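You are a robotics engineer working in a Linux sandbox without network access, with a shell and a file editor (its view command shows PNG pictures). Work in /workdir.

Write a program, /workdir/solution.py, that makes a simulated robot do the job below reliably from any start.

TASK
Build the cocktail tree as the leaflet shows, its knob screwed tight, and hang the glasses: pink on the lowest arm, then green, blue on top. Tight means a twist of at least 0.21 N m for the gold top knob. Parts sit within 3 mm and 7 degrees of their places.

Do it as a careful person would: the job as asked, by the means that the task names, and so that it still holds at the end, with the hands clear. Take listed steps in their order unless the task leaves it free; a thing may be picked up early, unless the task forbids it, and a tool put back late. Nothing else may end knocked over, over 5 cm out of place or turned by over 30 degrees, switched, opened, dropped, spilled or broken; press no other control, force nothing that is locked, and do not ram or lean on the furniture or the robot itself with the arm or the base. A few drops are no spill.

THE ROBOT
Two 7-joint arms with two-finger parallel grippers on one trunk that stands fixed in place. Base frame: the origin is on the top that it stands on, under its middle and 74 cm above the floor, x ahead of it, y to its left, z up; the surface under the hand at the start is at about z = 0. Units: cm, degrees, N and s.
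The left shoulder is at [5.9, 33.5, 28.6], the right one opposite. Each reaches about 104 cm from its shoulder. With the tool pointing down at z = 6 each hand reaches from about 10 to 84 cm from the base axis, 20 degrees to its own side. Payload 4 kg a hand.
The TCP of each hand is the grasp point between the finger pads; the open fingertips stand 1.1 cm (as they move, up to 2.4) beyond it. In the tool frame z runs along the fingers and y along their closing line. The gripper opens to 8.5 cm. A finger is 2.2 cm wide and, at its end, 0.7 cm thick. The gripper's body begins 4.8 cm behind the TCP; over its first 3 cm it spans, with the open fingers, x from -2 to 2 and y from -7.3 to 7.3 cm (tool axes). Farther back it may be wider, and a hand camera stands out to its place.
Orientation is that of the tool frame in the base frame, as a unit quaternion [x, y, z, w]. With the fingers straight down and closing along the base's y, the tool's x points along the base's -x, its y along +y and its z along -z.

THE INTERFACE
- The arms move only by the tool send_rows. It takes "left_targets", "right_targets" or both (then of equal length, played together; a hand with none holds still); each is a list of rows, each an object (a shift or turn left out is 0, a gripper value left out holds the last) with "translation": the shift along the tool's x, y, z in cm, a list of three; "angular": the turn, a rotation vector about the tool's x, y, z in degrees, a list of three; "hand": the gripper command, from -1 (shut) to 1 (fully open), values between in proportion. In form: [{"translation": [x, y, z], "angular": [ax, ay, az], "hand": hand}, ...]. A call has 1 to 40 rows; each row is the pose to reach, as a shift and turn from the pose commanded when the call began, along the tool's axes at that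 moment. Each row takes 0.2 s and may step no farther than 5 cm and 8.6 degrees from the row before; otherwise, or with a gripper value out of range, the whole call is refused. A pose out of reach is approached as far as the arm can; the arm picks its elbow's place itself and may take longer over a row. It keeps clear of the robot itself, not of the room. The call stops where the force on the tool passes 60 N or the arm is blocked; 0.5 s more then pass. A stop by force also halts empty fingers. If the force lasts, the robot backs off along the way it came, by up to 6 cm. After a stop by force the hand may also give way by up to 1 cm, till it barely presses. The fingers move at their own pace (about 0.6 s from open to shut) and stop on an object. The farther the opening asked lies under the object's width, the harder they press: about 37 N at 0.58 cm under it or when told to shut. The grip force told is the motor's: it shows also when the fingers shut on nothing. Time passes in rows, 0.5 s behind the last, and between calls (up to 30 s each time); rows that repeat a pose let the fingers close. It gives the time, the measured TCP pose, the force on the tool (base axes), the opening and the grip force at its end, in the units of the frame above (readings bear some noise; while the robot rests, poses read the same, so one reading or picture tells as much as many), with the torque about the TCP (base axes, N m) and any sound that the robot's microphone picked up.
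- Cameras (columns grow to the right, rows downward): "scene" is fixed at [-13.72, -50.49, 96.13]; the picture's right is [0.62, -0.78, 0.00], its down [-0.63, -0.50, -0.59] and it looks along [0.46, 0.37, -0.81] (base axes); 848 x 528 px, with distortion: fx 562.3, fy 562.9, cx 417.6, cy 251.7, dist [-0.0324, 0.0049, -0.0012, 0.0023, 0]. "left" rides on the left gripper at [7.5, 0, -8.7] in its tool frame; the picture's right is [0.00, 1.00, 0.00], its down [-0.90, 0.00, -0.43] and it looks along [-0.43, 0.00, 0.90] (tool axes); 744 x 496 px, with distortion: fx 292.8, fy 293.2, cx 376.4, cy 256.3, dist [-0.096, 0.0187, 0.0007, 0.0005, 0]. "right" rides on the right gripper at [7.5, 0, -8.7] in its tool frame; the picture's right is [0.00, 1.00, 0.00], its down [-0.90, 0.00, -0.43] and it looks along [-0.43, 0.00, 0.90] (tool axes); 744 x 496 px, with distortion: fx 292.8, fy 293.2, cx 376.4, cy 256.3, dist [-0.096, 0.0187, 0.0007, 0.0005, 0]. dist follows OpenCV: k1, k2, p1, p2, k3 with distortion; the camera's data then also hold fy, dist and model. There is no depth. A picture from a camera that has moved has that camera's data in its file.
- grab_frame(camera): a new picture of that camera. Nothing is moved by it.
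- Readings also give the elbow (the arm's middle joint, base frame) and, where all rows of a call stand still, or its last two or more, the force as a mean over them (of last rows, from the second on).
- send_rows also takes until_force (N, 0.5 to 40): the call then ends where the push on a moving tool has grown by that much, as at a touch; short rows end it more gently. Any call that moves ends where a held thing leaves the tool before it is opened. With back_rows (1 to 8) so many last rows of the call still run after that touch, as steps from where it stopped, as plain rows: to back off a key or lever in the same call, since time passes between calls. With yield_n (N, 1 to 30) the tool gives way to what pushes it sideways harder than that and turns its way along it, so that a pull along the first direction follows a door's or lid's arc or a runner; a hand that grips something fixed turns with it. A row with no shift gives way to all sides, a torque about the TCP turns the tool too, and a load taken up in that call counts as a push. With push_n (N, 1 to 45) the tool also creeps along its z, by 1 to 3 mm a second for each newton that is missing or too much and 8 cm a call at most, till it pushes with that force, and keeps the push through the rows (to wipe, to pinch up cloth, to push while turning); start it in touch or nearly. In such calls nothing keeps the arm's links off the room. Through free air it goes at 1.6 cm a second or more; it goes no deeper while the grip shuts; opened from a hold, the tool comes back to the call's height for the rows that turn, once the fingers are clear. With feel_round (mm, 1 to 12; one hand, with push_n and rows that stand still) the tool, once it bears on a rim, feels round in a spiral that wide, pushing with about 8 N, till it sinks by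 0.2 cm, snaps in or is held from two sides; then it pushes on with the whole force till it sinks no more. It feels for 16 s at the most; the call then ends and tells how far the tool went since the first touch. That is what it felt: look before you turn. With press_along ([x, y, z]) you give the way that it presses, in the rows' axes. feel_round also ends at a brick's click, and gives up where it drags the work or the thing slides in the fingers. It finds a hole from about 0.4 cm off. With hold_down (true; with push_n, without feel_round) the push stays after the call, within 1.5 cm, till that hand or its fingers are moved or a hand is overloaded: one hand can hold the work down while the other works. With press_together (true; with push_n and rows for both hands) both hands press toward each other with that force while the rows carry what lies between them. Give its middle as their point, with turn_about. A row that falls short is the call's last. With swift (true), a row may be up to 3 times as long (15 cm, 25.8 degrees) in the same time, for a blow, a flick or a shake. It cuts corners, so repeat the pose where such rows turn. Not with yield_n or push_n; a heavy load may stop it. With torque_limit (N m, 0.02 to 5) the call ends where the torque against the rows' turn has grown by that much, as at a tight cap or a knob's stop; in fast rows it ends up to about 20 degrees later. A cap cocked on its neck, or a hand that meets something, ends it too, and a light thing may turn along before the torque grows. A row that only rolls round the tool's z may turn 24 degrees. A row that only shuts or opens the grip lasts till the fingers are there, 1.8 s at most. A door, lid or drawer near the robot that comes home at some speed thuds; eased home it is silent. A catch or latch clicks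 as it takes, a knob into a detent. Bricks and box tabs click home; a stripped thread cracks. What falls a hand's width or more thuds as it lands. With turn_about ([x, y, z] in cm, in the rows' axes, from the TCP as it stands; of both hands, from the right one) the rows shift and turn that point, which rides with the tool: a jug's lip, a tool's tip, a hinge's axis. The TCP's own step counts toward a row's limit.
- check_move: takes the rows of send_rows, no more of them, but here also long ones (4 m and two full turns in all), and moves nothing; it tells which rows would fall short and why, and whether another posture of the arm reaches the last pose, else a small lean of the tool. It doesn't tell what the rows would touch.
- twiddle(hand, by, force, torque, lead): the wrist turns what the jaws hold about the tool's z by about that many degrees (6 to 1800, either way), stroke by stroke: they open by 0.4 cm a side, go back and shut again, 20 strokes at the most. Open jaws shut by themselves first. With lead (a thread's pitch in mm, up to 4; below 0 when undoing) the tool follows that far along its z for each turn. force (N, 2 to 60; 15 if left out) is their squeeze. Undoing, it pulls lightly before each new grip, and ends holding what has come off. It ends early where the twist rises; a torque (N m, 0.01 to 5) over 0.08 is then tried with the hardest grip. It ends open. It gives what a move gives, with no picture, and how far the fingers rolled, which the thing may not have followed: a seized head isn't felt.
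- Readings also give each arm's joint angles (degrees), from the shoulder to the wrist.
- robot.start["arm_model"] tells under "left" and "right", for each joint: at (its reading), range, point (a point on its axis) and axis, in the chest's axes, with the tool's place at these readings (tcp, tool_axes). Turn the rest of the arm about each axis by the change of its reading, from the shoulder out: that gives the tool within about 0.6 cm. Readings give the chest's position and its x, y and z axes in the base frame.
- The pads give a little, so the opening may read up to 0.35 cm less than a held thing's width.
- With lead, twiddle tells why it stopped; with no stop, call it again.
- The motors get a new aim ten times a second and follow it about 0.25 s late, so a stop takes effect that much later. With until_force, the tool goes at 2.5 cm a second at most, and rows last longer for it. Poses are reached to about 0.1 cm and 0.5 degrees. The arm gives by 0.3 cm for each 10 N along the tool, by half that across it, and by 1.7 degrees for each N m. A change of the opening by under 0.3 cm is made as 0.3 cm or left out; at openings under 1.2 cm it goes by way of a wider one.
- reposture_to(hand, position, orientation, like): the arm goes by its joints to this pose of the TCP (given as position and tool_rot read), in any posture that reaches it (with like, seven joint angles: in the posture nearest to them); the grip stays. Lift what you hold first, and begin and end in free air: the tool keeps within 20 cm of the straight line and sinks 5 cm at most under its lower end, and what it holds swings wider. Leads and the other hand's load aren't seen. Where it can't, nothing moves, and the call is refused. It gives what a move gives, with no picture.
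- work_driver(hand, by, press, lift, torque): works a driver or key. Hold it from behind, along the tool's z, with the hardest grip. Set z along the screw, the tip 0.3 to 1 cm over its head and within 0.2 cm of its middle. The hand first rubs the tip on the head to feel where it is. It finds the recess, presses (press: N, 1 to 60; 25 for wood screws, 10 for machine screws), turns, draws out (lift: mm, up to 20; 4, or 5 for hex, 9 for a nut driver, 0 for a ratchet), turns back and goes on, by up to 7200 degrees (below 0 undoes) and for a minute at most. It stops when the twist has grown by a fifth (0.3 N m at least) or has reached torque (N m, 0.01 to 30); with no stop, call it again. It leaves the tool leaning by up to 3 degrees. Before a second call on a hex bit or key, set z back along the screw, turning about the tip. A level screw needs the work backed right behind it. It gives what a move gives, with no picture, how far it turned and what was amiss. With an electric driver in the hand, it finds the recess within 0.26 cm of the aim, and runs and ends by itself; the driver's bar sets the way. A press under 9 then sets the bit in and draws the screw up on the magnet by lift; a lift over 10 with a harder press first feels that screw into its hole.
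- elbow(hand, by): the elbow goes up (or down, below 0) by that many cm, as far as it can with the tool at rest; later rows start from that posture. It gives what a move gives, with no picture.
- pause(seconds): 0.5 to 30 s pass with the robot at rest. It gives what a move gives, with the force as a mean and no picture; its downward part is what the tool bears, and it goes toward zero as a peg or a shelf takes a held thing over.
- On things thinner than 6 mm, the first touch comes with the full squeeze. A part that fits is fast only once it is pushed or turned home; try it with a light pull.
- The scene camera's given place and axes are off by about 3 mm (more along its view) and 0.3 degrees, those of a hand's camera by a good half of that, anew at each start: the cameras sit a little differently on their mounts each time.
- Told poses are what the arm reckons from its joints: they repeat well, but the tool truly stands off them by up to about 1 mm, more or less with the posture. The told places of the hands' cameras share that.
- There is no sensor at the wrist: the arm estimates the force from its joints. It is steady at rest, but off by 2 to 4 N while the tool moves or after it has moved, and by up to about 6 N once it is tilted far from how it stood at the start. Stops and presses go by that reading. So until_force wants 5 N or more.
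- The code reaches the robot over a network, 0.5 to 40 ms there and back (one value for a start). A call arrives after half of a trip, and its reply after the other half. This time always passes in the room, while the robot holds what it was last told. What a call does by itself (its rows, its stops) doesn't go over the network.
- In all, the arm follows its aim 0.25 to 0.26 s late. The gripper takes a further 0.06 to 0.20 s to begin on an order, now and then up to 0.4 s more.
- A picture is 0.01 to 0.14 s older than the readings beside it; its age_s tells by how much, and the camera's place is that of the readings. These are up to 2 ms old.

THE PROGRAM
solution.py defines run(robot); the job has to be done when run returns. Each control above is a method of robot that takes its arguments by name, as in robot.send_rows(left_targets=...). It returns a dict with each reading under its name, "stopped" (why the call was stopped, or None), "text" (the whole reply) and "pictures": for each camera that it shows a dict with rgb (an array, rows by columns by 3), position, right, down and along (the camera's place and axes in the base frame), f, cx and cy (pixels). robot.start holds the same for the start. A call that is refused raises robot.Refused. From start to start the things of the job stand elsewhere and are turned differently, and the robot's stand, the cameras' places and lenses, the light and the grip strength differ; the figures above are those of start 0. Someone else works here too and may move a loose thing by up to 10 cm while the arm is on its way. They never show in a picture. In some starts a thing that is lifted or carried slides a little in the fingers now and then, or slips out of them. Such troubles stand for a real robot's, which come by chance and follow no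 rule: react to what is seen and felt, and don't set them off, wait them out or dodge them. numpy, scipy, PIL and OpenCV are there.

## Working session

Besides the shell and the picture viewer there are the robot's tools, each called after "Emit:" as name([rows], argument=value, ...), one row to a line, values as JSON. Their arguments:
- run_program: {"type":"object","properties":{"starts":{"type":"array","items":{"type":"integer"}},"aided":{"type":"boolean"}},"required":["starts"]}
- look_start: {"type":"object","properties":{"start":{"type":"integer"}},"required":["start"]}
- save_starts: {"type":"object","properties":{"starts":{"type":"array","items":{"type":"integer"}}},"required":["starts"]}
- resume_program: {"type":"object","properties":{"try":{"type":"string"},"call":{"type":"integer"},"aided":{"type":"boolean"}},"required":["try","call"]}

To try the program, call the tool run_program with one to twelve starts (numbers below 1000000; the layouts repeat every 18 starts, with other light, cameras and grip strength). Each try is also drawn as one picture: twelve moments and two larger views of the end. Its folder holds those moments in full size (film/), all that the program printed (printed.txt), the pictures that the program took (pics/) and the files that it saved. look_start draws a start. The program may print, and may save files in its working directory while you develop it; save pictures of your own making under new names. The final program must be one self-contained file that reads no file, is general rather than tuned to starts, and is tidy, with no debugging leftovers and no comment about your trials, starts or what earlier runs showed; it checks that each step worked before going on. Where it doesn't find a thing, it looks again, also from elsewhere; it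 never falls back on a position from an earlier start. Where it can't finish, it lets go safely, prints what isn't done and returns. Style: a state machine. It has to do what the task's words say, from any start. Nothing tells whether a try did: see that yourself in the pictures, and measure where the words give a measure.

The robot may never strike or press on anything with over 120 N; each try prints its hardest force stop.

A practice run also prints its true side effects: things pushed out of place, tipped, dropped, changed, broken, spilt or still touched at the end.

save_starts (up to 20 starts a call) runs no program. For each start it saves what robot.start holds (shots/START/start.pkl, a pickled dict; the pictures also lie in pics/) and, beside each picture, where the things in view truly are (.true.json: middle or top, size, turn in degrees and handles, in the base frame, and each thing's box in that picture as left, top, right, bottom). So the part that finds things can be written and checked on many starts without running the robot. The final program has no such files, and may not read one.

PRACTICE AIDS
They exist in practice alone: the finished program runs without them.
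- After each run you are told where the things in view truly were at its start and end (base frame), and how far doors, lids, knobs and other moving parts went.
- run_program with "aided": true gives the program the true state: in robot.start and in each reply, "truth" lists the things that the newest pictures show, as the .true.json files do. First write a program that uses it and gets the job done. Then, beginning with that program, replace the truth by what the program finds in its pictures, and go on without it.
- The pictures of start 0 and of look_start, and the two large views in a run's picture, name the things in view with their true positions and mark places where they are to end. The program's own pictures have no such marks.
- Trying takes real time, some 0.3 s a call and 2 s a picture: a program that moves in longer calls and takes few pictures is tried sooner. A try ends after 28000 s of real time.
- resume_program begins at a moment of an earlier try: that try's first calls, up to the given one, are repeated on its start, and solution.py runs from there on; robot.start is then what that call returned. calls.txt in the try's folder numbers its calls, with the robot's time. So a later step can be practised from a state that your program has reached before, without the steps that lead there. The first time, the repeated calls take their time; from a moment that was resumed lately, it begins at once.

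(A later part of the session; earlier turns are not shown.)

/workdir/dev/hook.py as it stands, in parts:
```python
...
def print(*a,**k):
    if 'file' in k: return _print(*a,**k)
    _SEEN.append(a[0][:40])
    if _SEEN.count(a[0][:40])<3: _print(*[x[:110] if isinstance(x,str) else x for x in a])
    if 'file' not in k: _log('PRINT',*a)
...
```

Emit:
run_program(starts=[48,49,50,51,52,53,54,55,56,57,58,59], aided=false)

```text
start 48: the program ran to its end; ended at 776 s after 434 calls; force stops 0; side effects: none; picture: runs/025_start48/film.png
truly, at the start (base frame, cm): tree base middle [36.5, 23.9, 10.3], turned 7.0 degrees; short black spacer middle [28.3, -2.6, 2.3], turned 164.0 degrees; gold tree arm middle [14.7, 58.6, 0.6], turned -142.0 degrees; pink tasting glass middle [17.0, 38.5, 3.3], turned -138.0 degrees; pink tasting glass middle [30.4, 5.1, 3.3], turned 61.0 degrees; short black spacer middle [53.2, 1.5, 2.3], turned 169.0 degrees; gold tree arm middle [30.1, 49.3, 0.6], turned -90.0 degrees; green tasting glass middle [22.0, 28.8, 3.3], turned 30.0 degrees; green tasting glass middle [26.8, -11.0, 3.3], turned 17.0 degrees; short black spacer middle [58.7, 20.1, 2.3], turned -151.0 degrees; gold tree arm middle [37.9, 49.9, 0.6], turned -91.0 degrees; blue tasting glass middle [15.3, -5.5, 3.3], turned -175.0 degrees; blue tasting glass middle [50.4, 15.0, 3.3], turned 83.0 degrees; gold top knob middle [18.4, -20.5, 2.2], turned 123.0 degrees; leaflet middle [57.4, 52.0, 13.3], turned -89.0 degrees
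truly, at the end (base frame, cm): tree base middle [36.5, 23.9, 10.3], turned 7.0 degrees; short black spacer middle [36.6, 24.0, 16.0], turned -145.0 degrees; gold tree arm middle [36.5, 23.9, 7.5], turned -113.0 degrees; pink tasting glass middle [33.2, 16.0, 8.6], turned 64.0 degrees; pink tasting glass middle [40.0, 31.8, 8.6], turned 172.0 degrees; short black spacer middle [36.5, 23.9, 4.6], turned -170.0 degrees; gold tree arm middle [36.5, 24.0, 18.9], turned -173.0 degrees; green tasting glass middle [41.6, 17.1, 14.3], turned 58.0 degrees; green tasting glass middle [31.5, 30.8, 14.3], turned -93.0 degrees; short black spacer middle [36.5, 23.9, 10.3], turned -129.0 degrees; gold tree arm middle [36.5, 24.0, 13.2], turned 127.0 degrees; blue tasting glass middle [45.1, 24.8, 20.0], turned -139.0 degrees; blue tasting glass middle [28.1, 22.9, 20.0], turned 108.0 degrees; gold top knob middle [36.5, 23.9, 21.6], turned 110.0 degrees
The tree is built, its knob is tight and the glasses hang.

start 49: the program ran to its end; ended at 804 s after 448 calls; force stops 0; side effects: none; picture: runs/025_start49/film.png
truly, at the start (base frame, cm): tree base middle [30.3, 5.3, 10.3], turned 55.0 degrees; short black spacer middle [52.7, -28.7, 2.3], turned 86.0 degrees; gold tree arm middle [15.6, 23.2, 0.6], turned -176.0 degrees; pink tasting glass middle [9.7, -4.5, 3.3], turned 2.0 degrees; pink tasting glass middle [50.8, -20.6, 3.3], turned 114.0 degrees; short black spacer middle [24.9, -36.9, 2.3], turned -74.0 degrees; gold tree arm middle [32.8, 28.5, 0.6], turned -88.0 degrees; green tasting glass middle [52.9, -5.1, 3.3], turned 28.0 degrees; short black spacer middle [52.2, -13.6, 2.3], turned -97.0 degrees; gold tree arm middle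 [41.4, 29.6, 0.6], turned -84.0 degrees; blue tasting glass middle [31.5, -25.3, 3.3], turned 28.0 degrees; blue tasting glass middle [39.1, -47.4, 3.3], turned -154.0 degrees; gold top knob middle [21.2, -45.4, 2.2], turned -15.0 degrees; leaflet middle [57.0, 31.2, 13.3], turned -90.0 degrees
truly, at the end (base frame, cm): tree base middle [30.3, 5.3, 10.3], turned 55.0 degrees; gold tree arm middle [30.3, 5.2, 18.9], turned -126.0 degrees; pink tasting glass middle [34.0, -2.5, 8.6], turned 103.0 degrees; pink tasting glass middle [26.7, 13.1, 8.6], turned 19.0 degrees; gold tree arm middle [30.3, 5.3, 7.5], turned -65.0 degrees; green tasting glass middle [38.8, 4.4, 14.3], turned 141.0 degrees; green tasting glass middle [21.9, 6.1, 14.3], turned -82.0 degrees; gold tree arm middle [30.4, 5.3, 13.2], turned -5.0 degrees; blue tasting glass middle [25.4, -1.8, 20.0], turned 53.0 degrees; blue tasting glass middle [35.2, 12.0, 20.0], turned 162.0 degrees; gold top knob middle [30.3, 5.3, 21.6], turned 13.0 degrees
A part is no longer where it was.
The tree is built, its knob is tight and the glasses hang.

start 50: the program ran to its end; ended at 773 s after 424 calls; force stops 0; side effects: none; picture: runs/025_start50/film.png
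truly, at the start (base frame, cm): tree base middle [41.6, 10.0, 10.3], turned 33.0 degrees; short black spacer middle [43.7, -6.8, 2.3], turned -55.0 degrees; gold tree arm middle [23.0, 47.2, 0.6], turned 143.0 degrees; pink tasting glass middle [21.3, 6.6, 3.3], turned -114.0 degrees; pink tasting glass middle [32.6, -8.1, 3.3], turned -80.0 degrees; short black spacer middle [38.1, -31.3, 2.3], turned 99.0 degrees; gold tree arm middle [10.9, 21.7, 0.6], turned 171.0 degrees; green tasting glass middle [9.9, -6.9, 3.3], turned 42.0 degrees; green tasting glass middle [47.7, -13.7, 3.3], turned -167.0 degrees; short black spacer middle [11.3, 7.0, 2.3], turned 129.0 degrees; gold tree arm middle [41.0, 50.1, 0.6], turned -92.0 degrees; blue tasting glass middle [22.5, -19.1, 3.3], turned -129.0 degrees; blue tasting glass middle [33.9, -19.4, 3.3], turned 76.0 degrees; gold top knob middle [56.0, -20.6, 2.2], turned -129.0 degrees; leaflet middle [59.3, 43.4, 13.3], turned -91.0 degrees
truly, at the end (base frame, cm): tree base middle [41.6, 10.0, 10.3], turned 33.0 degrees; short black spacer middle [41.6, 10.0, 4.6], turned -24.0 degrees; gold tree arm middle [41.7, 10.0, 18.9], turned 32.0 degrees; pink tasting glass middle [42.1, 1.6, 8.6], turned -7.0 degrees; pink tasting glass middle [41.3, 18.6, 8.6], turned 116.0 degrees; short black spacer middle [41.7, 10.0, 10.3], turned 102.0 degrees; gold tree arm middle [41.7, 10.0, 13.2], turned 152.0 degrees; green tasting glass middle [49.3, 6.0, 14.3], turned 45.0 degrees; green tasting glass middle [34.3, 14.1, 14.3], turned -120.0 degrees; short black spacer middle [41.7, 10.1, 16.0], turned 57.0 degrees; gold tree arm middle [41.7, 10.0, 7.5], turned -88.0 degrees; blue tasting glass middle [34.5, 5.5, 20.0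], turned -83.0 degrees; blue tasting glass middle [49.0, 14.5, 20.0], turned 138.0 degrees; gold top knob middle [41.6, 10.0, 21.6], turned -77.0 degrees
The tree is built, its knob is tight and the glasses hang.

start 51: the program ran to its end; ended at 831 s after 452 calls; force stops 0; side effects: none; picture: runs/025_start51/film.png
truly, at the start (base frame, cm): tree base middle [26.5, -2.0, 10.3], turned -90.0 degrees; short black spacer middle [22.0, -50.5, 2.3], turned -134.0 degrees; gold tree arm middle [7.5, 16.5, 0.6], turned 53.0 degrees; pink tasting glass middle [39.5, -4.4, 3.3], turned 155.0 degrees; pink tasting glass middle [37.8, -22.8, 3.3], turned 107.0 degrees; short black spacer middle [12.9, -8.2, 2.3], turned 117.0 degrees; gold tree arm middle [22.9, 18.8, 0.6], turned -79.0 degrees; green tasting glass middle [7.3, -21.3, 3.3], turned 140.0 degrees; green tasting glass middle [29.3, -36.1, 3.3], turned -100.0 degrees; short black spacer middle [56.8, -24.0, 2.3], turned 109.0 degrees; gold tree arm middle [34.8, 27.1, 0.6], turned -80.0 degrees; blue tasting glass middle [19.4, -33.6, 3.3], turned -116.0 degrees; blue tasting glass middle [17.4, -15.9, 3.3], turned -152.0 degrees; gold top knob middle [42.1, -35.6, 2.2], turned 163.0 degrees; leaflet middle [53.5, 25.9, 13.3], turned -90.0 degrees
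truly, at the end (base frame, cm): tree base middle [26.5, -2.0, 10.3], turned -90.0 degrees; short black spacer middle [26.6, -1.9, 16.0], turned 121.0 degrees; gold tree arm middle [26.5, -2.0, 18.9], turned -31.0 degrees; pink tasting glass middle [33.8, 2.3, 8.6], turned -115.0 degrees; pink tasting glass middle [19.2, -6.3, 8.6], turned -74.0 degrees; short black spacer middle [26.5, -2.0, 4.6], turned -169.0 degrees; gold tree arm middle [26.5, -2.0, 13.2], turned -91.0 degrees; green tasting glass middle [26.5, -10.6, 14.3], turned -50.0 degrees; green tasting glass middle [26.5, 6.5, 14.3], turned -166.0 degrees; short black spacer middle [26.6, -2.0, 10.3], turned 168.0 degrees; gold tree arm middle [26.5, -2.0, 7.5], turned -150.0 degrees; blue tasting glass middle [33.8, -6.2, 20.0], turned -116.0 degrees; blue tasting glass middle [19.3, 2.3, 20.0], turned -153.0 degrees; gold top knob middle [26.5, -2.0, 21.6], turned 146.0 degrees
A part is no longer where it was.
The tree is built, its knob is tight and the glasses hang.

start 52: the program ran to its end; ended at 784 s after 432 calls; force stops 0; side effects: none; picture: runs/025_start52/film.png
truly, at the start (base frame, cm): tree base middle [33.5, -6.3, 10.3], turned -125.0 degrees; short black spacer middle [46.2, -39.0, 2.3], turned -23.0 degrees; gold tree arm middle [9.7, 17.6, 0.6], turned -12.0 degrees; pink tasting glass middle [56.6, -7.2, 3.3], turned -163.0 degrees; pink tasting glass middle [53.7, -40.8, 3.3], turned 27.0 degrees; short black spacer middle [17.0, -51.8, 2.3], turned 107.0 degrees; gold tree arm middle [30.5, 23.6, 0.6], turned -94.0 degrees; green tasting glass middle [16.8, -36.8, 3.3], turned 14.0 degrees; green tasting glass middle [34.1, -36.8, 3.3],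 turned -131.0 degrees; short black spacer middle [40.0, -22.9, 2.3], turned 83.0 degrees; gold tree arm middle [40.0, 19.0, 0.6], turned -93.0 degrees; blue tasting glass middle [13.3, -10.3, 3.3], turned -149.0 degrees; blue tasting glass middle [49.4, -20.9, 3.3], turned 179.0 degrees; gold top knob middle [29.8, -27.1, 2.2], turned -104.0 degrees; leaflet middle [58.3, 20.5, 13.3], turned -90.0 degrees
truly, at the end (base frame, cm): tree base middle [33.5, -6.3, 10.3], turned -125.0 degrees; short black spacer middle [33.6, -6.3, 16.0], turned 62.0 degrees; gold tree arm middle [33.5, -6.3, 7.5], turned -65.0 degrees; pink tasting glass middle [29.9, 1.5, 8.6], turned 41.0 degrees; pink tasting glass middle [37.2, -14.0, 8.6], turned -129.0 degrees; short black spacer middle [33.5, -6.4, 10.3], turned 86.0 degrees; gold tree arm middle [33.6, -6.3, 18.9], turned -125.0 degrees; green tasting glass middle [42.0, -7.2, 14.3], turned -22.0 degrees; green tasting glass middle [24.9, -5.5, 14.3], turned 73.0 degrees; short black spacer middle [33.6, -6.4, 4.6], turned 92.0 degrees; gold tree arm middle [33.5, -6.3, 13.2], turned -5.0 degrees; blue tasting glass middle [38.4, 0.7, 20.0], turned -50.0 degrees; blue tasting glass middle [28.7, -13.3, 20.0], turned -171.0 degrees; gold top knob middle [33.5, -6.3, 21.6], turned -148.0 degrees
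The tree is built, its knob is tight and the glasses hang.

start 53: the program ran to its end; ended at 812 s after 462 calls; force stops 0; side effects: none; picture: runs/025_start53/film.png
truly, at the start (base frame, cm): tree base middle [29.5, 29.6, 10.3], turned -169.0 degrees; short black spacer middle [23.2, -10.0, 2.3], turned -3.0 degrees; gold tree arm middle [8.7, 60.0, 0.6], turned -46.0 degrees; pink tasting glass middle [40.9, 6.7, 3.3], turned -54.0 degrees; short black spacer middle [16.4, -0.2, 2.3], turned -59.0 degrees; gold tree arm middle [27.3, 53.0, 0.6], turned -106.0 degrees; green tasting glass middle [43.2, -3.1, 3.3], turned -85.0 degrees; green tasting glass middle [7.6, 8.0, 3.3], turned 77.0 degrees; short black spacer middle [29.7, -11.5, 2.3], turned -37.0 degrees; gold tree arm middle [43.5, 45.5, 0.6], turned -96.0 degrees; blue tasting glass middle [31.5, -4.6, 3.3], turned 178.0 degrees; blue tasting glass middle [54.7, 26.4, 3.3], turned -111.0 degrees; gold top knob middle [49.9, 15.7, 2.2], turned 125.0 degrees; leaflet middle [59.4, 60.2, 13.3], turned -89.0 degrees
truly, at the end (base frame, cm): tree base middle [29.5, 29.5, 10.3], turned -169.0 degrees; short black spacer middle [29.4, 29.5, 10.3], turned 83.0 degrees; gold tree arm middle [29.5, 29.6, 18.9], turned -170.0 degrees; pink tasting glass middle [32.3, 37.5, 8.6], turned -3.0 degrees; pink tasting glass middle [26.7, 21.5, 8.6], turned 138.0 degrees; short black spacer middle [29.4, 29.6, 4.6], turned -138.0 degrees; gold tree arm middle [29.4, 29.6, 13.2], turned 131.0 degrees; green tasting glass middle [23.9, 36.1, 14.3], turned 175.0 degrees; green tasting glass middle [35.1, 23.1, 14.3], turned -32.0 degrees; short black spacer middle [29.4, 29.5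, 16.0], turned 60.0 degrees; gold tree arm middle [29.5, 29.5, 7.5], turned -109.0 degrees; blue tasting glass middle [37.9, 30.9, 20.0], turned -97.0 degrees; blue tasting glass middle [21.2, 28.0, 20.0], turned -55.0 degrees; gold top knob middle [29.5, 29.5, 21.6], turned 82.0 degrees
A part is no longer where it was.
Setback: the left hand was stopped: stopped in row 1 (left hand): the held thing left the tool; the commanded pose is now the measured one.
The tree is built, its knob is tight and the glasses hang.

start 54: the program ran to its end; ended at 812 s after 456 calls; force stops 0; side effects: none; picture: runs/025_start54/film.png
truly, at the start (base frame, cm): tree base middle [42.7, 1.9, 10.3], turned -1.0 degrees; short black spacer middle [35.6, -16.8, 2.3], turned -168.0 degrees; gold tree arm middle [9.5, 20.8, 0.6], turned 14.0 degrees; pink tasting glass middle [59.3, -19.0, 3.3], turned -126.0 degrees; pink tasting glass middle [34.6, -26.3, 3.3], turned 53.0 degrees; short black spacer middle [13.0, -38.5, 2.3], turned 26.0 degrees; gold tree arm middle [30.4, 28.7, 0.6], turned -106.0 degrees; green tasting glass middle [29.0, -49.3, 3.3], turned -100.0 degrees; green tasting glass middle [47.4, -44.5, 3.3], turned -173.0 degrees; short black spacer middle [29.6, -10.6, 2.3], turned -100.0 degrees; gold tree arm middle [41.3, 33.6, 0.6], turned -85.0 degrees; blue tasting glass middle [25.0, -19.1, 3.3], turned -158.0 degrees; blue tasting glass middle [17.8, 3.6, 3.3], turned -120.0 degrees; gold top knob middle [32.0, -36.4, 2.2], turned 70.0 degrees; leaflet middle [57.8, 36.9, 13.3], turned -91.0 degrees
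truly, at the end (base frame, cm): tree base middle [42.7, 1.9, 10.3], turned -1.0 degrees; short black spacer middle [42.7, 1.9, 10.3], turned -145.0 degrees; gold tree arm middle [42.7, 1.8, 13.2], turned 179.0 degrees; pink tasting glass middle [47.1, -5.6, 8.6], turned 23.0 degrees; pink tasting glass middle [38.5, 9.2, 8.6], turned 158.0 degrees; short black spacer middle [42.8, 1.9, 16.0], turned 10.0 degrees; gold tree arm middle [42.7, 1.8, 7.5], turned 120.0 degrees; green tasting glass middle [34.3, 2.0, 14.3], turned 108.0 degrees; green tasting glass middle [51.3, 1.7, 14.3], turned -99.0 degrees; short black spacer middle [42.7, 1.8, 4.6], turned -56.0 degrees; gold tree arm middle [42.8, 1.9, 18.9], turned -121.0 degrees; blue tasting glass middle [38.4, -5.6, 20.0], turned -115.0 degrees; blue tasting glass middle [47.1, 9.0, 20.0], turned -1.0 degrees; gold top knob middle [42.7, 1.9, 21.6], turned 62.0 degrees
Setback: the right hand was stopped: stopped in row 2 (right hand): the held thing left the tool; the commanded pose is now the measured one.
The tree is built, its knob is tight and the glasses hang.

start 55: the program ran to its end; ended at 745 s after 427 calls; force stops 0; side effects: none; picture: runs/025_start55/film.png
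truly, at the start (base frame, cm): tree base middle [26.5, 45.6, 10.3], turned -85.0 degrees; short black spacer middle [27.1, 57.4, 2.3], turned 172.0 degrees; gold tree arm middle [7.0, 59.3, 0.6], turned -132.0 degrees; pink tasting glass middle [18.3, 30.7, 3.3], turned -10.0 degrees; pink tasting glass middle [33.1, 17.4, 3.3], turned -33.0 degrees; gold tree arm middle [24.5, 75.4, 0.6], turned -78.0 degrees; green tasting glass middle [11.5, 21.1, 3.3], turned 141.0 degrees; green tasting glass middle [52.2, 35.4, 3.3], turned 101.0 degrees; short black spacer middle [39.8, 43.3, 2.3], turned -93.0 degrees; gold tree arm middle [36.5, 71.7, 0.6], turned -87.0 degrees; blue tasting glass middle [23.7, 16.8, 3.3], turned -164.0 degrees; blue tasting glass middle [56.5, 17.1, 3.3], turned 130.0 degrees; gold top knob middle [36.3, 25.3, 2.2], turned -124.0 degrees; leaflet middle [53.5, 83.8, 13.3], turned -90.0 degrees; leaflet middle [53.9, -28.0, 13.3], turned -90.0 degrees; green yoke middle [37.5, -31.0, 0.7], turned -90.0 degrees
truly, at the end (base frame, cm): tree base middle [26.5, 45.6, 10.3], turned -85.0 degrees; short black spacer middle [26.5, 45.5, 4.6], turned 147.0 degrees; gold tree arm middle [26.4, 45.6, 13.2], turned 155.0 degrees; pink tasting glass middle [25.6, 54.1, 8.6], turned 130.0 degrees; pink tasting glass middle [27.3, 37.0, 8.6], turned -102.0 degrees; short black spacer middle [26.4, 45.6, 16.0], turned 16.0 degrees; gold tree arm middle [26.4, 45.5, 7.5], turned -85.0 degrees; green tasting glass middle [34.2, 42.0, 14.3], turned 114.0 degrees; green tasting glass middle [18.7, 49.3, 14.3], turned 105.0 degrees; short black spacer middle [26.5, 45.6, 10.3], turned -73.0 degrees; gold tree arm middle [26.5, 45.6, 18.9], turned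 -146.0 degrees; blue tasting glass middle [19.6, 40.9, 20.0], turned -115.0 degrees; blue tasting glass middle [33.6, 50.5, 20.0], turned -106.0 degrees; gold top knob middle [26.5, 45.6, 21.6], turned -158.0 degrees
The tree is built, its knob is tight and the glasses hang.

start 56: the program ran to its end; ended at 759 s after 432 calls; force stops 0; side effects: none; picture: runs/025_start56/film.png
truly, at the start (base frame, cm): tree base middle [25.8, 20.9, 10.3], turned 66.0 degrees; short black spacer middle [46.1, 15.3, 2.3], turned 1.0 degrees; gold tree arm middle [7.6, 53.6, 0.6], turned 166.0 degrees; pink tasting glass middle [27.0, 0.8, 3.3], turned 141.0 degrees; pink tasting glass middle [36.2, 3.3, 3.3], turned -4.0 degrees; short black spacer middle [32.4, -14.8, 2.3], turned -157.0 degrees; gold tree arm middle [30.0, 46.7, 0.6], turned -73.0 degrees; green tasting glass middle [13.8, -2.0, 3.3], turned -11.0 degrees; green tasting glass middle [45.1, 8.5, 3.3], turned 151.0 degrees; short black spacer middle [19.8, -12.7, 2.3], turned 174.0 degrees; gold tree arm middle [42.6, 49.7, 0.6], turned -94.0 degrees; blue tasting glass middle [49.6, -22.4, 3.3], turned 160.0 degrees; blue tasting glass middle [51.4, 23.0, 3.3], turned 69.0 degrees; gold top knob middle [42.6, -5.1, 2.2], turned -115.0 degrees; leaflet middle [58.4, 54.2, 13.3], turned -91.0 degrees
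truly, at the end (base frame, cm): tree base middle [25.8, 20.9, 10.3], turned 66.0 degrees; short black spacer middle [25.7, 20.9, 16.0], turned 7.0 degrees; gold tree arm middle [25.7, 20.9, 18.9], turned -55.0 degrees; pink tasting glass middle [34.3, 21.8, 8.6], turned 162.0 degrees; pink tasting glass middle [17.3, 19.9, 8.6], turned -149.0 degrees; short black spacer middle [25.7, 20.9, 4.6], turned -136.0 degrees; gold tree arm middle [25.8, 20.9, 7.5], turned -174.0 degrees; green tasting glass middle [22.1, 13.1, 14.3], turned -142.0 degrees; green tasting glass middle [29.3, 28.8, 14.3], turned -114.0 degrees; short black spacer middle [25.8, 20.9, 10.3], turned -135.0 degrees; gold tree arm middle [25.7, 20.9, 13.2], turned 66.0 degrees; blue tasting glass middle [30.6, 14.1, 20.0], turned -135.0 degrees; blue tasting glass middle [21.0, 27.9, 20.0], turned 105.0 degrees; gold top knob middle [25.8, 20.9, 21.6], turned -130.0 degrees
The tree is built, its knob is tight and the glasses hang.

start 57: the program ran to its end; ended at 820 s after 465 calls; force stops 0; side effects: none; picture: runs/025_start57/film.png
truly, at the start (base frame, cm): tree base middle [24.7, -7.7, 10.3], turned 94.0 degrees; gold tree arm middle [19.9, 13.6, 0.6], turned -108.0 degrees; pink tasting glass middle [39.1, -21.6, 3.3], turned -117.0 degrees; pink tasting glass middle [52.2, -20.3, 3.3], turned 179.0 degrees; short black spacer middle [53.7, -28.6, 2.3], turned -67.0 degrees; gold tree arm middle [32.9, 16.2, 0.6], turned -86.0 degrees; green tasting glass middle [10.8, -43.0, 3.3], turned -137.0 degrees; green tasting glass middle [33.5, -45.2, 3.3], turned -32.0 degrees; short black spacer middle [44.5, -6.2, 2.3], turned -105.0 degrees; gold tree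 arm middle [41.8, 17.8, 0.6], turned -91.0 degrees; blue tasting glass middle [29.4, -35.0, 3.3], turned -140.0 degrees; blue tasting glass middle [27.5, -22.8, 3.3], turned -29.0 degrees; gold top knob middle [41.5, -36.5, 2.2], turned 80.0 degrees; leaflet middle [57.7, 18.8, 13.3], turned -86.0 degrees
truly, at the end (base frame, cm): tree base middle [24.7, -7.7, 10.3], turned 94.0 degrees; short black spacer middle [24.7, -7.7, 4.6], turned -101.0 degrees; gold tree arm middle [24.7, -7.8, 7.5], turned 154.0 degrees; pink tasting glass middle [32.4, -11.6, 8.6], turned -110.0 degrees; pink tasting glass middle [17.2, -4.1, 8.6], turned 47.0 degrees; short black spacer middle [24.7, -7.7, 16.0], turned -24.0 degrees; gold tree arm middle [24.7, -7.7, 13.2], turned -146.0 degrees; green tasting glass middle [17.7, -12.3, 14.3], turned 93.0 degrees; green tasting glass middle [31.7, -3.1, 14.3], turned -12.0 degrees; short black spacer middle [24.8, -7.8, 10.3], turned -101.0 degrees; gold tree arm middle [24.7, -7.7, 18.9], turned 94.0 degrees; blue tasting glass middle [25.4, -16.3, 20.0], turned -136.0 degrees; blue tasting glass middle [24.3, 0.7, 20.0], turned -56.0 degrees; gold top knob middle [24.7, -7.7, 21.6], turned 118.0 degrees
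Setback: the right hand was stopped: stopped in row 2 (right hand): the held thing left the tool; the commanded pose is now the measured one.
The tree is built, its knob is tight and the glasses hang.

start 58: the program ran to its end; ended at 750 s after 425 calls; force stops 0; side effects: none; picture: runs/025_start58/film.png
truly, at the start (base frame, cm): tree base middle [36.6, 22.9, 10.3], turned 101.0 degrees; short black spacer middle [38.2, 6.6, 2.3], turned 79.0 degrees; gold tree arm middle [17.0, 52.3, 0.6], turned 108.0 degrees; pink tasting glass middle [19.4, 32.7, 3.3], turned 18.0 degrees; pink tasting glass middle [32.0, -6.6, 3.3], turned 53.0 degrees; short black spacer middle [42.7, -7.9, 2.3], turned -113.0 degrees; gold tree arm middle [30.3, 47.9, 0.6], turned -82.0 degrees; green tasting glass middle [12.8, 13.4, 3.3], turned 149.0 degrees; green tasting glass middle [18.6, -3.2, 3.3], turned 35.0 degrees; short black spacer middle [43.6, 5.1, 2.3], turned -129.0 degrees; gold tree arm middle [41.8, 46.5, 0.6], turned 90.0 degrees; blue tasting glass middle [43.7, -27.3, 3.3], turned 93.0 degrees; blue tasting glass middle [18.8, -15.0, 3.3], turned 175.0 degrees; gold top knob middle [27.3, -16.4, 2.2], turned -94.0 degrees; leaflet middle [58.9, 57.6, 13.3], turned -89.0 degrees
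truly, at the end (base frame, cm): tree base middle [36.6, 22.9, 10.3], turned 101.0 degrees; short black spacer middle [36.5, 22.9, 4.6], turned 134.0 degrees; gold tree arm middle [36.6, 22.9, 18.9], turned -20.0 degrees; pink tasting glass middle [30.1, 17.4, 8.6], turned -168.0 degrees; pink tasting glass middle [43.0, 28.5, 8.6], turned 108.0 degrees; short black spacer middle [36.5, 22.9, 16.0], turned -101.0 degrees; gold tree arm middle [36.6, 22.9, 13.2], turned 100.0 degrees; green tasting glass middle [38.2, 14.4, 14.3], turned 100.0 degrees; green tasting glass middle [35.1, 31.4, 14.3], turned 169.0 degrees; short black spacer middle [36.5, 22.9, 10.3], turned -135.0 degrees; gold tree arm middle [36.5, 22.9, 7.5], turned 41.0 degrees; blue tasting glass middle [44.5, 20.1, 20.0], turned 87.0 degrees; blue tasting glass middle [28.5, 25.9, 20.0], turned -39.0 degrees; gold top knob middle [36.6, 22.9, 21.6], turned -105.0 degrees
The tree is built, its knob is tight and the glasses hang.

start 59: the program ran to its end; ended at 1238 s after 612 calls; force stops 0; side effects: none; picture: runs/025_start59/film.png
truly, at the start (base frame, cm): tree base middle [29.6, 31.8, 10.3], turned -14.0 degrees; short black spacer middle [25.4, 9.4, 2.3], turned 11.0 degrees; gold tree arm middle [7.7, 50.1, 0.6], turned -64.0 degrees; pink tasting glass middle [44.7, 31.2, 3.3], turned 20.0 degrees; pink tasting glass middle [56.4, 17.0, 3.3], turned -84.0 degrees; short black spacer middle [39.4, -11.9, 2.3], turned -77.0 degrees; gold tree arm middle [29.2, 63.3, 0.6], turned 101.0 degrees; green tasting glass middle [17.7, 14.2, 3.3], turned 72.0 degrees; green tasting glass middle [46.9, -3.3, 3.3], turned -176.0 degrees; short black spacer middle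 [5.6, 13.4, 2.3], turned -32.0 degrees; gold tree arm middle [40.1, 60.6, 0.6], turned -80.0 degrees; blue tasting glass middle [8.0, 6.8, 3.3], turned 174.0 degrees; blue tasting glass middle [33.5, 13.4, 3.3], turned 124.0 degrees; gold top knob middle [35.6, -1.4, 2.2], turned -20.0 degrees; leaflet middle [57.7, 62.3, 13.3], turned -86.0 degrees
truly, at the end (base frame, cm): tree base middle [29.6, 31.8, 10.3], turned -14.0 degrees; short black spacer middle [25.0, -7.6, 2.3], turned -1.0 degrees; gold tree arm middle [7.7, 50.1, 0.6], turned -64.0 degrees; pink tasting glass middle [44.7, 31.2, 3.3], turned 20.0 degrees; pink tasting glass middle [56.4, 17.0, 3.3], turned -84.0 degrees; short black spacer middle [29.6, 31.8, 4.7], turned -40.0 degrees; gold tree arm middle [29.2, 63.3, 0.6], turned 101.0 degrees; green tasting glass middle [17.7, 14.2, 3.3], turned 72.0 degrees; green tasting glass middle [46.9, -3.3, 3.3], turned -176.0 degrees; short black spacer middle [5.6, 13.4, 2.3], turned -32.0 degrees; gold tree arm middle [40.1, 60.6, 0.6], turned -80.0 degrees; blue tasting glass middle [8.0, 6.8, 3.3], turned 174.0 degrees; blue tasting glass middle [33.5, 13.4, 3.3], turned 124.0 degrees; gold top knob middle [35.6, -1.4, 2.2], turned -20.0 degrees
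Setback: the spacer is not between the fingers.
A part is no longer where it was.
Setback: the spacer does not go down to its seat.
Setback: the spacer does not go down to its seat.
Setback: the spacer does not go down to its seat.
Setback: the spacer does not go down to its seat.
Not done: 3 x spacer to fit, 3 x arm to fit, 1 x knob to fit, 2 x pink glass to fit, 2 x green glass to fit, 2 x blue glass to fit, the knob to tighten
```

View /workdir/runs/025_start59/film.png

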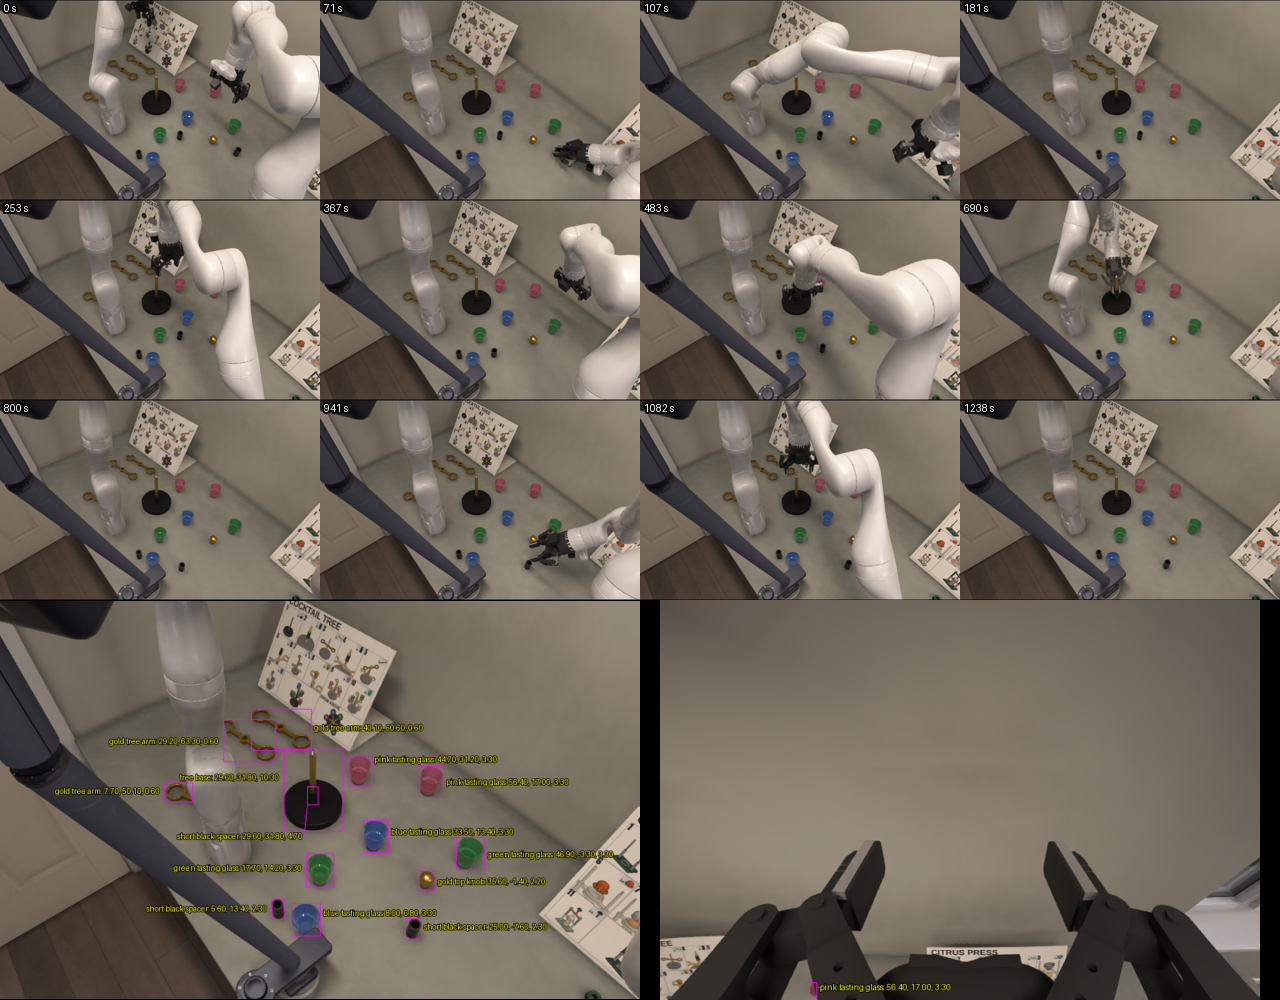

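```bash
cd /workdir && ls runs/025_start59 runs/025_start59/pics | head -40; head -70 runs/025_start59/calls.txt | cut -c1-260
```

```text
runs/025_start59:
calls.txt
film
film.png
pics
printed.txt
solution.py

runs/025_start59/pics:
000_left.json
000_left.png
000_right.json
000_right.png
000_scene.json
000_scene.png
003_scene.json
003_scene.png
004_left.json
004_left.png
005_right.json
005_right.png
008_left.json
008_left.png
009_right.json
009_right.png
015_left.json
015_left.png
017_left.json
017_left.png
022_scene.json
022_scene.png
030_right.json
030_right.png
033_right.json
033_right.png
035_right.json
035_right.png
044_right.json
044_right.png
046_right.json
1 2.2 s send_rows
2 4.4 s send_rows
3 4.4 s grab_frame
4 4.5 s grab_frame
5 4.6 s grab_frame
6 7.0 s send_rows
7 9.3 s send_rows
8 9.3 s grab_frame
9 9.4 s grab_frame
10 24.2 s reposture_to
11 26.8 s reposture_to
12 26.8 s check_move
13 26.9 s grab_frame
14 28.6 s send_rows
15 28.6 s grab_frame
16 46.8 s send_rows
17 47.8 s send_rows
18 48.9 s send_rows
19 48.9 s grab_frame
20 58.4 s reposture_to
21 60.0 s send_rows
22 63.0 s reposture_to
23 65.7 s reposture_to
24 65.7 s check_move
25 65.8 s grab_frame
26 66.8 s send_rows
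27 67.7 s send_rows
28 67.8 s grab_frame
29 69.8 s send_rows
30 69.9 s grab_frame
31 71.5 s send_rows
32 72.4 s send_rows
33 73.3 s send_rows
34 74.3 s send_rows
35 78.0 s reposture_to
36 78.1 s check_move
37 78.1 s grab_frame
38 79.1 s send_rows
39 79.1 s grab_frame
40 82.5 s send_rows
41 84.5 s send_rows
42 85.8 s send_rows
43 87.4 s send_rows
44 88.3 s send_rows
45 89.1 s send_rows
46 89.8 s send_rows
47 89.8 s grab_frame
48 89.9 s grab_frame
49 92.3 s send_rows
50 94.7 s reposture_to
51 94.8 s check_move
52 94.8 s grab_frame
53 99.7 s reposture_to
54 103.4 s reposture_to
55 106.8 s reposture_to
56 106.9 s check_move
57 106.9 s grab_frame
58 111.5 s reposture_to
59 115.2 s reposture_to
60 115.3 s check_move
61 115.3 s grab_frame
62 120.1 s reposture_to
63 123.3 s reposture_to
64 125.4 s reposture_to
65 125.4 s check_move
66 125.5 s grab_frame
67 129.9 s reposture_to
68 133.6 s reposture_to
69 135.8 s reposture_to
70 135.9 s check_move
```

```bash
cd /workdir && ls runs/025_start59/pics | grep png | head -30 | tr '\n' ' '; cat dev/mont.py; cat runs/025_start59/printed.txt
```

```text
000_left.png 000_right.png 000_scene.png 003_scene.png 004_left.png 005_right.png 008_left.png 009_right.png 015_left.png 017_left.png 022_scene.png 030_right.png 033_right.png 035_right.png 044_right.png 046_right.png 056_right.png 057_scene.png 061_right.png 068_left.png 073_right.png 079_left.png 085_left.png 093_right.png 100_left.png 104_left.png 111_right.png 118_left.png 125_right.png 132_left.png import cv2,numpy as np,sys
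def mont(files,out,cols,scale=1.0):
    ims=[cv2.imread(f) if isinstance(f,str) else f for f in files]
    h=max(i.shape[0] for i in ims); w=max(i.shape[1] for i in ims)
    rows=(len(ims)+cols-1)//cols
    M=np.zeros((rows*h,cols*w,3),np.uint8)
    for k,i in enumerate(ims):
        M[k//cols*h:k//cols*h+i.shape[0],k%cols*w:k%cols*w+i.shape[1]]=i
    if scale!=1: M=cv2.resize(M,None,fx=scale,fy=scale,interpolation=cv2.INTER_AREA if scale<1 else cv2.INTER_CUBIC)
    cv2.imwrite(out,M)
if __name__=='__main__':
    mont(sys.argv[4:],sys.argv[1],int(sys.argv[2]),float(sys.argv[3]))
Setback: the spacer is not between the fingers.
A part is no longer where it was.
Setback: the spacer does not go down to its seat.
Setback: the spacer does not go down to its seat.
Setback: the spacer does not go down to its seat.
Setback: the spacer does not go down to its seat.
Not done: 3 x spacer to fit, 3 x arm to fit, 1 x knob to fit, 2 x pink glass to fit, 2 x green glass to fit, 2 x blue glass to fit, the knob to tighten
```

```bash
cd /workdir && P=runs/025_start59/pics; python3 dev/mont.py /tmp/m.png 2 0.9 $P/035_right.png $P/044_right.png $P/046_right.png $P/056_right.png && echo ok
```

```text
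ok
```

View /tmp/m.png

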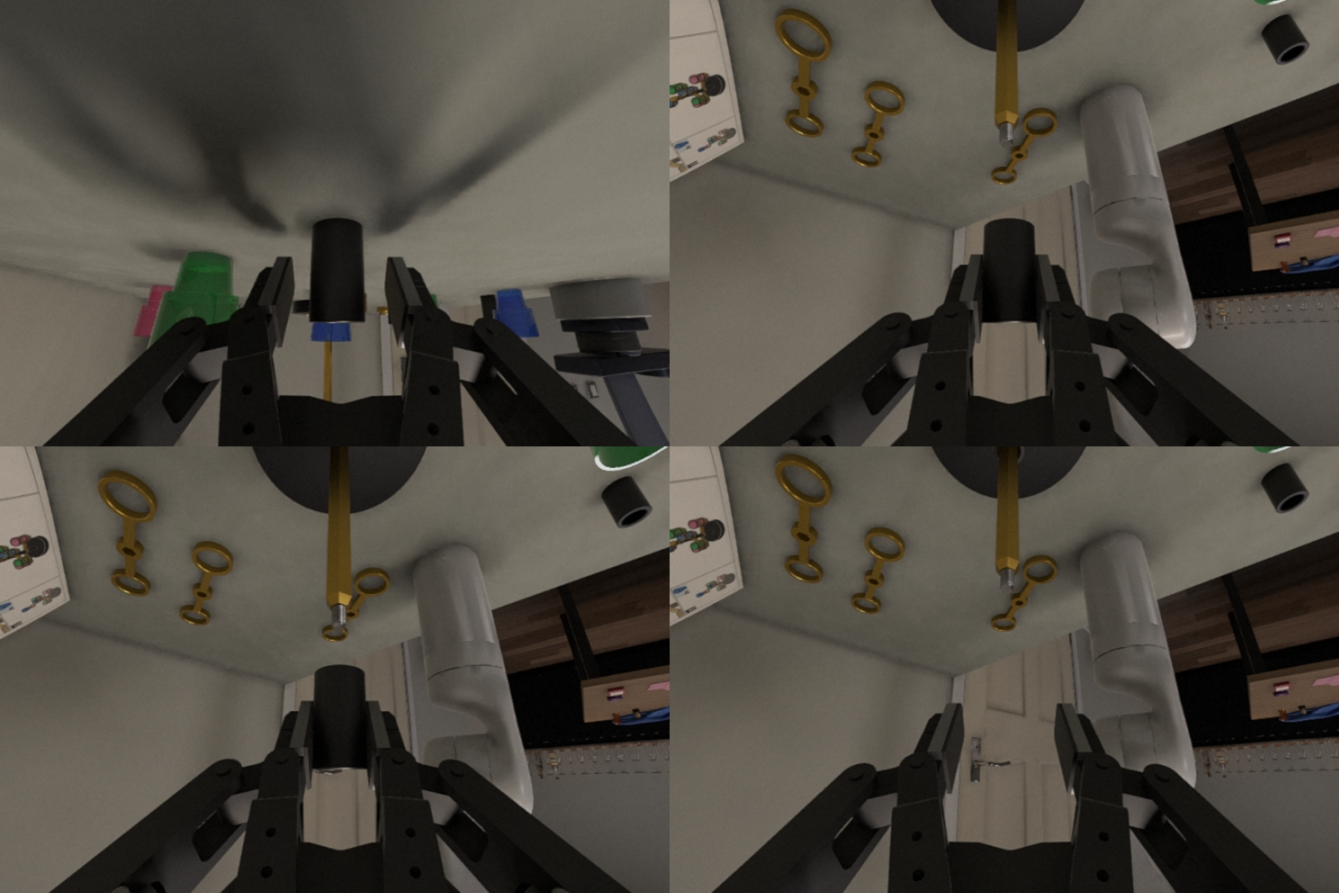

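```bash
cd /workdir && cat > solution.py <<'E'
def run(robot):
    d = robot.start
    print([l for l in d["text"].split("\n") if not l.startswith(("left", "chest", "right_joint", "right_elbow"))], d["stopped"])
E
```

```text
(no output)
```

Emit:
resume_program(try="025_start59", call=40)

```text
start 59: the program ran to its end; ended at 83 s after 0 calls; force stops 0; side effects: ct spacer1 is still touched; picture: runs/026_start59/film.png
truly, at the start (base frame, cm): tree base middle [29.6, 31.8, 10.3], turned -14.0 degrees; short black spacer middle [25.4, 9.4, 2.3], turned 11.0 degrees; gold tree arm middle [7.7, 50.1, 0.6], turned -64.0 degrees; pink tasting glass middle [44.7, 31.2, 3.3], turned 20.0 degrees; pink tasting glass middle [56.4, 17.0, 3.3], turned -84.0 degrees; short black spacer middle [39.4, -11.9, 2.3], turned -77.0 degrees; gold tree arm middle [29.2, 63.3, 0.6], turned 101.0 degrees; green tasting glass middle [17.7, 14.2, 3.3], turned 72.0 degrees; green tasting glass middle [46.9, -3.3, 3.3], turned -176.0 degrees; short black spacer middle [5.6, 13.4, 2.3], turned -32.0 degrees; gold tree arm middle [40.1, 60.6, 0.6], turned -80.0 degrees; blue tasting glass middle [8.0, 6.8, 3.3], turned 174.0 degrees; blue tasting glass middle [33.5, 13.4, 3.3], turned 124.0 degrees; gold top knob middle [35.6, -1.4, 2.2], turned -20.0 degrees; leaflet middle [57.7, 62.3, 13.3], turned -86.0 degrees
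truly, at the end (base frame, cm): tree base middle [29.6, 31.8, 10.3], turned -14.0 degrees; short black spacer middle [25.4, 9.4, 2.3], turned 11.0 degrees; gold tree arm middle [7.7, 50.1, 0.6], turned -64.0 degrees; pink tasting glass middle [44.7, 31.2, 3.3], turned 20.0 degrees; pink tasting glass middle [56.4, 17.0, 3.3], turned -84.0 degrees; short black spacer middle [29.6, 31.8, 21.3], turned -47.0 degrees; gold tree arm middle [29.2, 63.3, 0.6], turned 101.0 degrees; green tasting glass middle [17.7, 14.2, 3.3], turned 72.0 degrees; green tasting glass middle [46.9, -3.3, 3.3], turned -176.0 degrees; short black spacer middle [5.6, 13.4, 2.3], turned -32.0 degrees; gold tree arm middle [40.1, 60.6, 0.6], turned -80.0 degrees; blue tasting glass middle [8.0, 6.8, 3.3], turned 174.0 degrees; blue tasting glass middle [33.5, 13.4, 3.3], turned 124.0 degrees; gold top knob middle [35.6, -1.4, 2.2], turned -20.0 degrees; leaflet middle [57.7, 62.3, 13.3], turned -86.0 degrees
['time_s: 82.5', 'right_position: [30.02, 31.31, 22.65]', 'right_tool_rot: [0.857, -0.347, -0.354, -0.142]', 'right_force: [-1.5, 0.1, -1.5]', 'right_wrist_torque: [0.03, -0.24, -0.12]', 'right_finger_gap: 2.48', 'right_finger_force: 27.7', "right joints allow a turn about the tool's z of: [100.0, -300.0]"] None
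```

Emit:
resume_program(try="025_start59", call=41)

```text
start 59: the program ran to its end; ended at 86 s after 0 calls; force stops 0; side effects: ct spacer1 is still touched; picture: runs/027_start59/film.png
truly, at the start (base frame, cm): tree base middle [29.6, 31.8, 10.3], turned -14.0 degrees; short black spacer middle [25.4, 9.4, 2.3], turned 11.0 degrees; gold tree arm middle [7.7, 50.1, 0.6], turned -64.0 degrees; pink tasting glass middle [44.7, 31.2, 3.3], turned 20.0 degrees; pink tasting glass middle [56.4, 17.0, 3.3], turned -84.0 degrees; short black spacer middle [39.4, -11.9, 2.3], turned -77.0 degrees; gold tree arm middle [29.2, 63.3, 0.6], turned 101.0 degrees; green tasting glass middle [17.7, 14.2, 3.3], turned 72.0 degrees; green tasting glass middle [46.9, -3.3, 3.3], turned -176.0 degrees; short black spacer middle [5.6, 13.4, 2.3], turned -32.0 degrees; gold tree arm middle [40.1, 60.6, 0.6], turned -80.0 degrees; blue tasting glass middle [8.0, 6.8, 3.3], turned 174.0 degrees; blue tasting glass middle [33.5, 13.4, 3.3], turned 124.0 degrees; gold top knob middle [35.6, -1.4, 2.2], turned -20.0 degrees; leaflet middle [57.7, 62.3, 13.3], turned -86.0 degrees
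truly, at the end (base frame, cm): tree base middle [29.6, 31.8, 10.3], turned -14.0 degrees; short black spacer middle [25.4, 9.4, 2.3], turned 11.0 degrees; gold tree arm middle [7.7, 50.1, 0.6], turned -64.0 degrees; pink tasting glass middle [44.7, 31.2, 3.3], turned 20.0 degrees; pink tasting glass middle [56.4, 17.0, 3.3], turned -84.0 degrees; short black spacer middle [29.6, 31.8, 17.1], turned -47.0 degrees; gold tree arm middle [29.2, 63.3, 0.6], turned 101.0 degrees; green tasting glass middle [17.7, 14.2, 3.3], turned 72.0 degrees; green tasting glass middle [46.9, -3.3, 3.3], turned -176.0 degrees; short black spacer middle [5.6, 13.4, 2.3], turned -32.0 degrees; gold tree arm middle [40.1, 60.6, 0.6], turned -80.0 degrees; blue tasting glass middle [8.0, 6.8, 3.3], turned 174.0 degrees; blue tasting glass middle [33.5, 13.4, 3.3], turned 124.0 degrees; gold top knob middle [35.6, -1.4, 2.2], turned -20.0 degrees; leaflet middle [57.7, 62.3, 13.3], turned -86.0 degrees
['time_s: 85.9', 'right_position: [30.04, 31.31, 18.47]', 'right_tool_rot: [0.857, -0.347, -0.354, -0.142]', 'right_force: [-0.4, -0.4, -2.2]', 'right_wrist_torque: [0.27, 0.1, -0.18]', 'right_finger_gap: 2.48', 'right_finger_force: 27.7', "right joints allow a turn about the tool's z of: [100.0, -300.0]"] None
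```

Emit:
resume_program(try="025_start59", call=42)

```text
start 59: the program ran to its end; ended at 87 s after 0 calls; force stops 0; side effects: ct base is still touched; picture: runs/028_start59/film.png
truly, at the start (base frame, cm): tree base middle [29.6, 31.8, 10.3], turned -14.0 degrees; short black spacer middle [25.4, 9.4, 2.3], turned 11.0 degrees; gold tree arm middle [7.7, 50.1, 0.6], turned -64.0 degrees; pink tasting glass middle [44.7, 31.2, 3.3], turned 20.0 degrees; pink tasting glass middle [56.4, 17.0, 3.3], turned -84.0 degrees; short black spacer middle [39.4, -11.9, 2.3], turned -77.0 degrees; gold tree arm middle [29.2, 63.3, 0.6], turned 101.0 degrees; green tasting glass middle [17.7, 14.2, 3.3], turned 72.0 degrees; green tasting glass middle [46.9, -3.3, 3.3], turned -176.0 degrees; short black spacer middle [5.6, 13.4, 2.3], turned -32.0 degrees; gold tree arm middle [40.1, 60.6, 0.6], turned -80.0 degrees; blue tasting glass middle [8.0, 6.8, 3.3], turned 174.0 degrees; blue tasting glass middle [33.5, 13.4, 3.3], turned 124.0 degrees; gold top knob middle [35.6, -1.4, 2.2], turned -20.0 degrees; leaflet middle [57.7, 62.3, 13.3], turned -86.0 degrees
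truly, at the end (base frame, cm): tree base middle [29.6, 31.8, 10.3], turned -14.0 degrees; short black spacer middle [25.4, 9.4, 2.3], turned 11.0 degrees; gold tree arm middle [7.7, 50.1, 0.6], turned -64.0 degrees; pink tasting glass middle [44.7, 31.2, 3.3], turned 20.0 degrees; pink tasting glass middle [56.4, 17.0, 3.3], turned -84.0 degrees; short black spacer middle [29.6, 31.8, 4.7], turned -40.0 degrees; gold tree arm middle [29.2, 63.3, 0.6], turned 101.0 degrees; green tasting glass middle [17.7, 14.2, 3.3], turned 72.0 degrees; green tasting glass middle [46.9, -3.3, 3.3], turned -176.0 degrees; short black spacer middle [5.6, 13.4, 2.3], turned -32.0 degrees; gold tree arm middle [40.1, 60.6, 0.6], turned -80.0 degrees; blue tasting glass middle [8.0, 6.8, 3.3], turned 174.0 degrees; blue tasting glass middle [33.5, 13.4, 3.3], turned 124.0 degrees; gold top knob middle [35.6, -1.4, 2.2], turned -20.0 degrees; leaflet middle [57.7, 62.3, 13.3], turned -86.0 degrees
['time_s: 87.2', 'right_position: [30.08, 31.36, 19.02]', 'right_tool_rot: [0.856, -0.345, -0.356, -0.147]', 'right_force: [1.2, 1.4, -1.5]', 'right_wrist_torque: [0.22, 0.06, -0.11]', 'right_finger_gap: 1.4', 'right_finger_force: 27.7', "right joints allow a turn about the tool's z of: [100.0, -300.0]", "stopped in row 4 (right hand): the force on the tool changed by as much as was asked; the commanded pose now lies on the row's line, as far along as the tool got"] stopped in row 4 (right hand): the force on the tool changed by as much as was asked; the commanded pose now lies on the row's line, as far along as the tool got
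```

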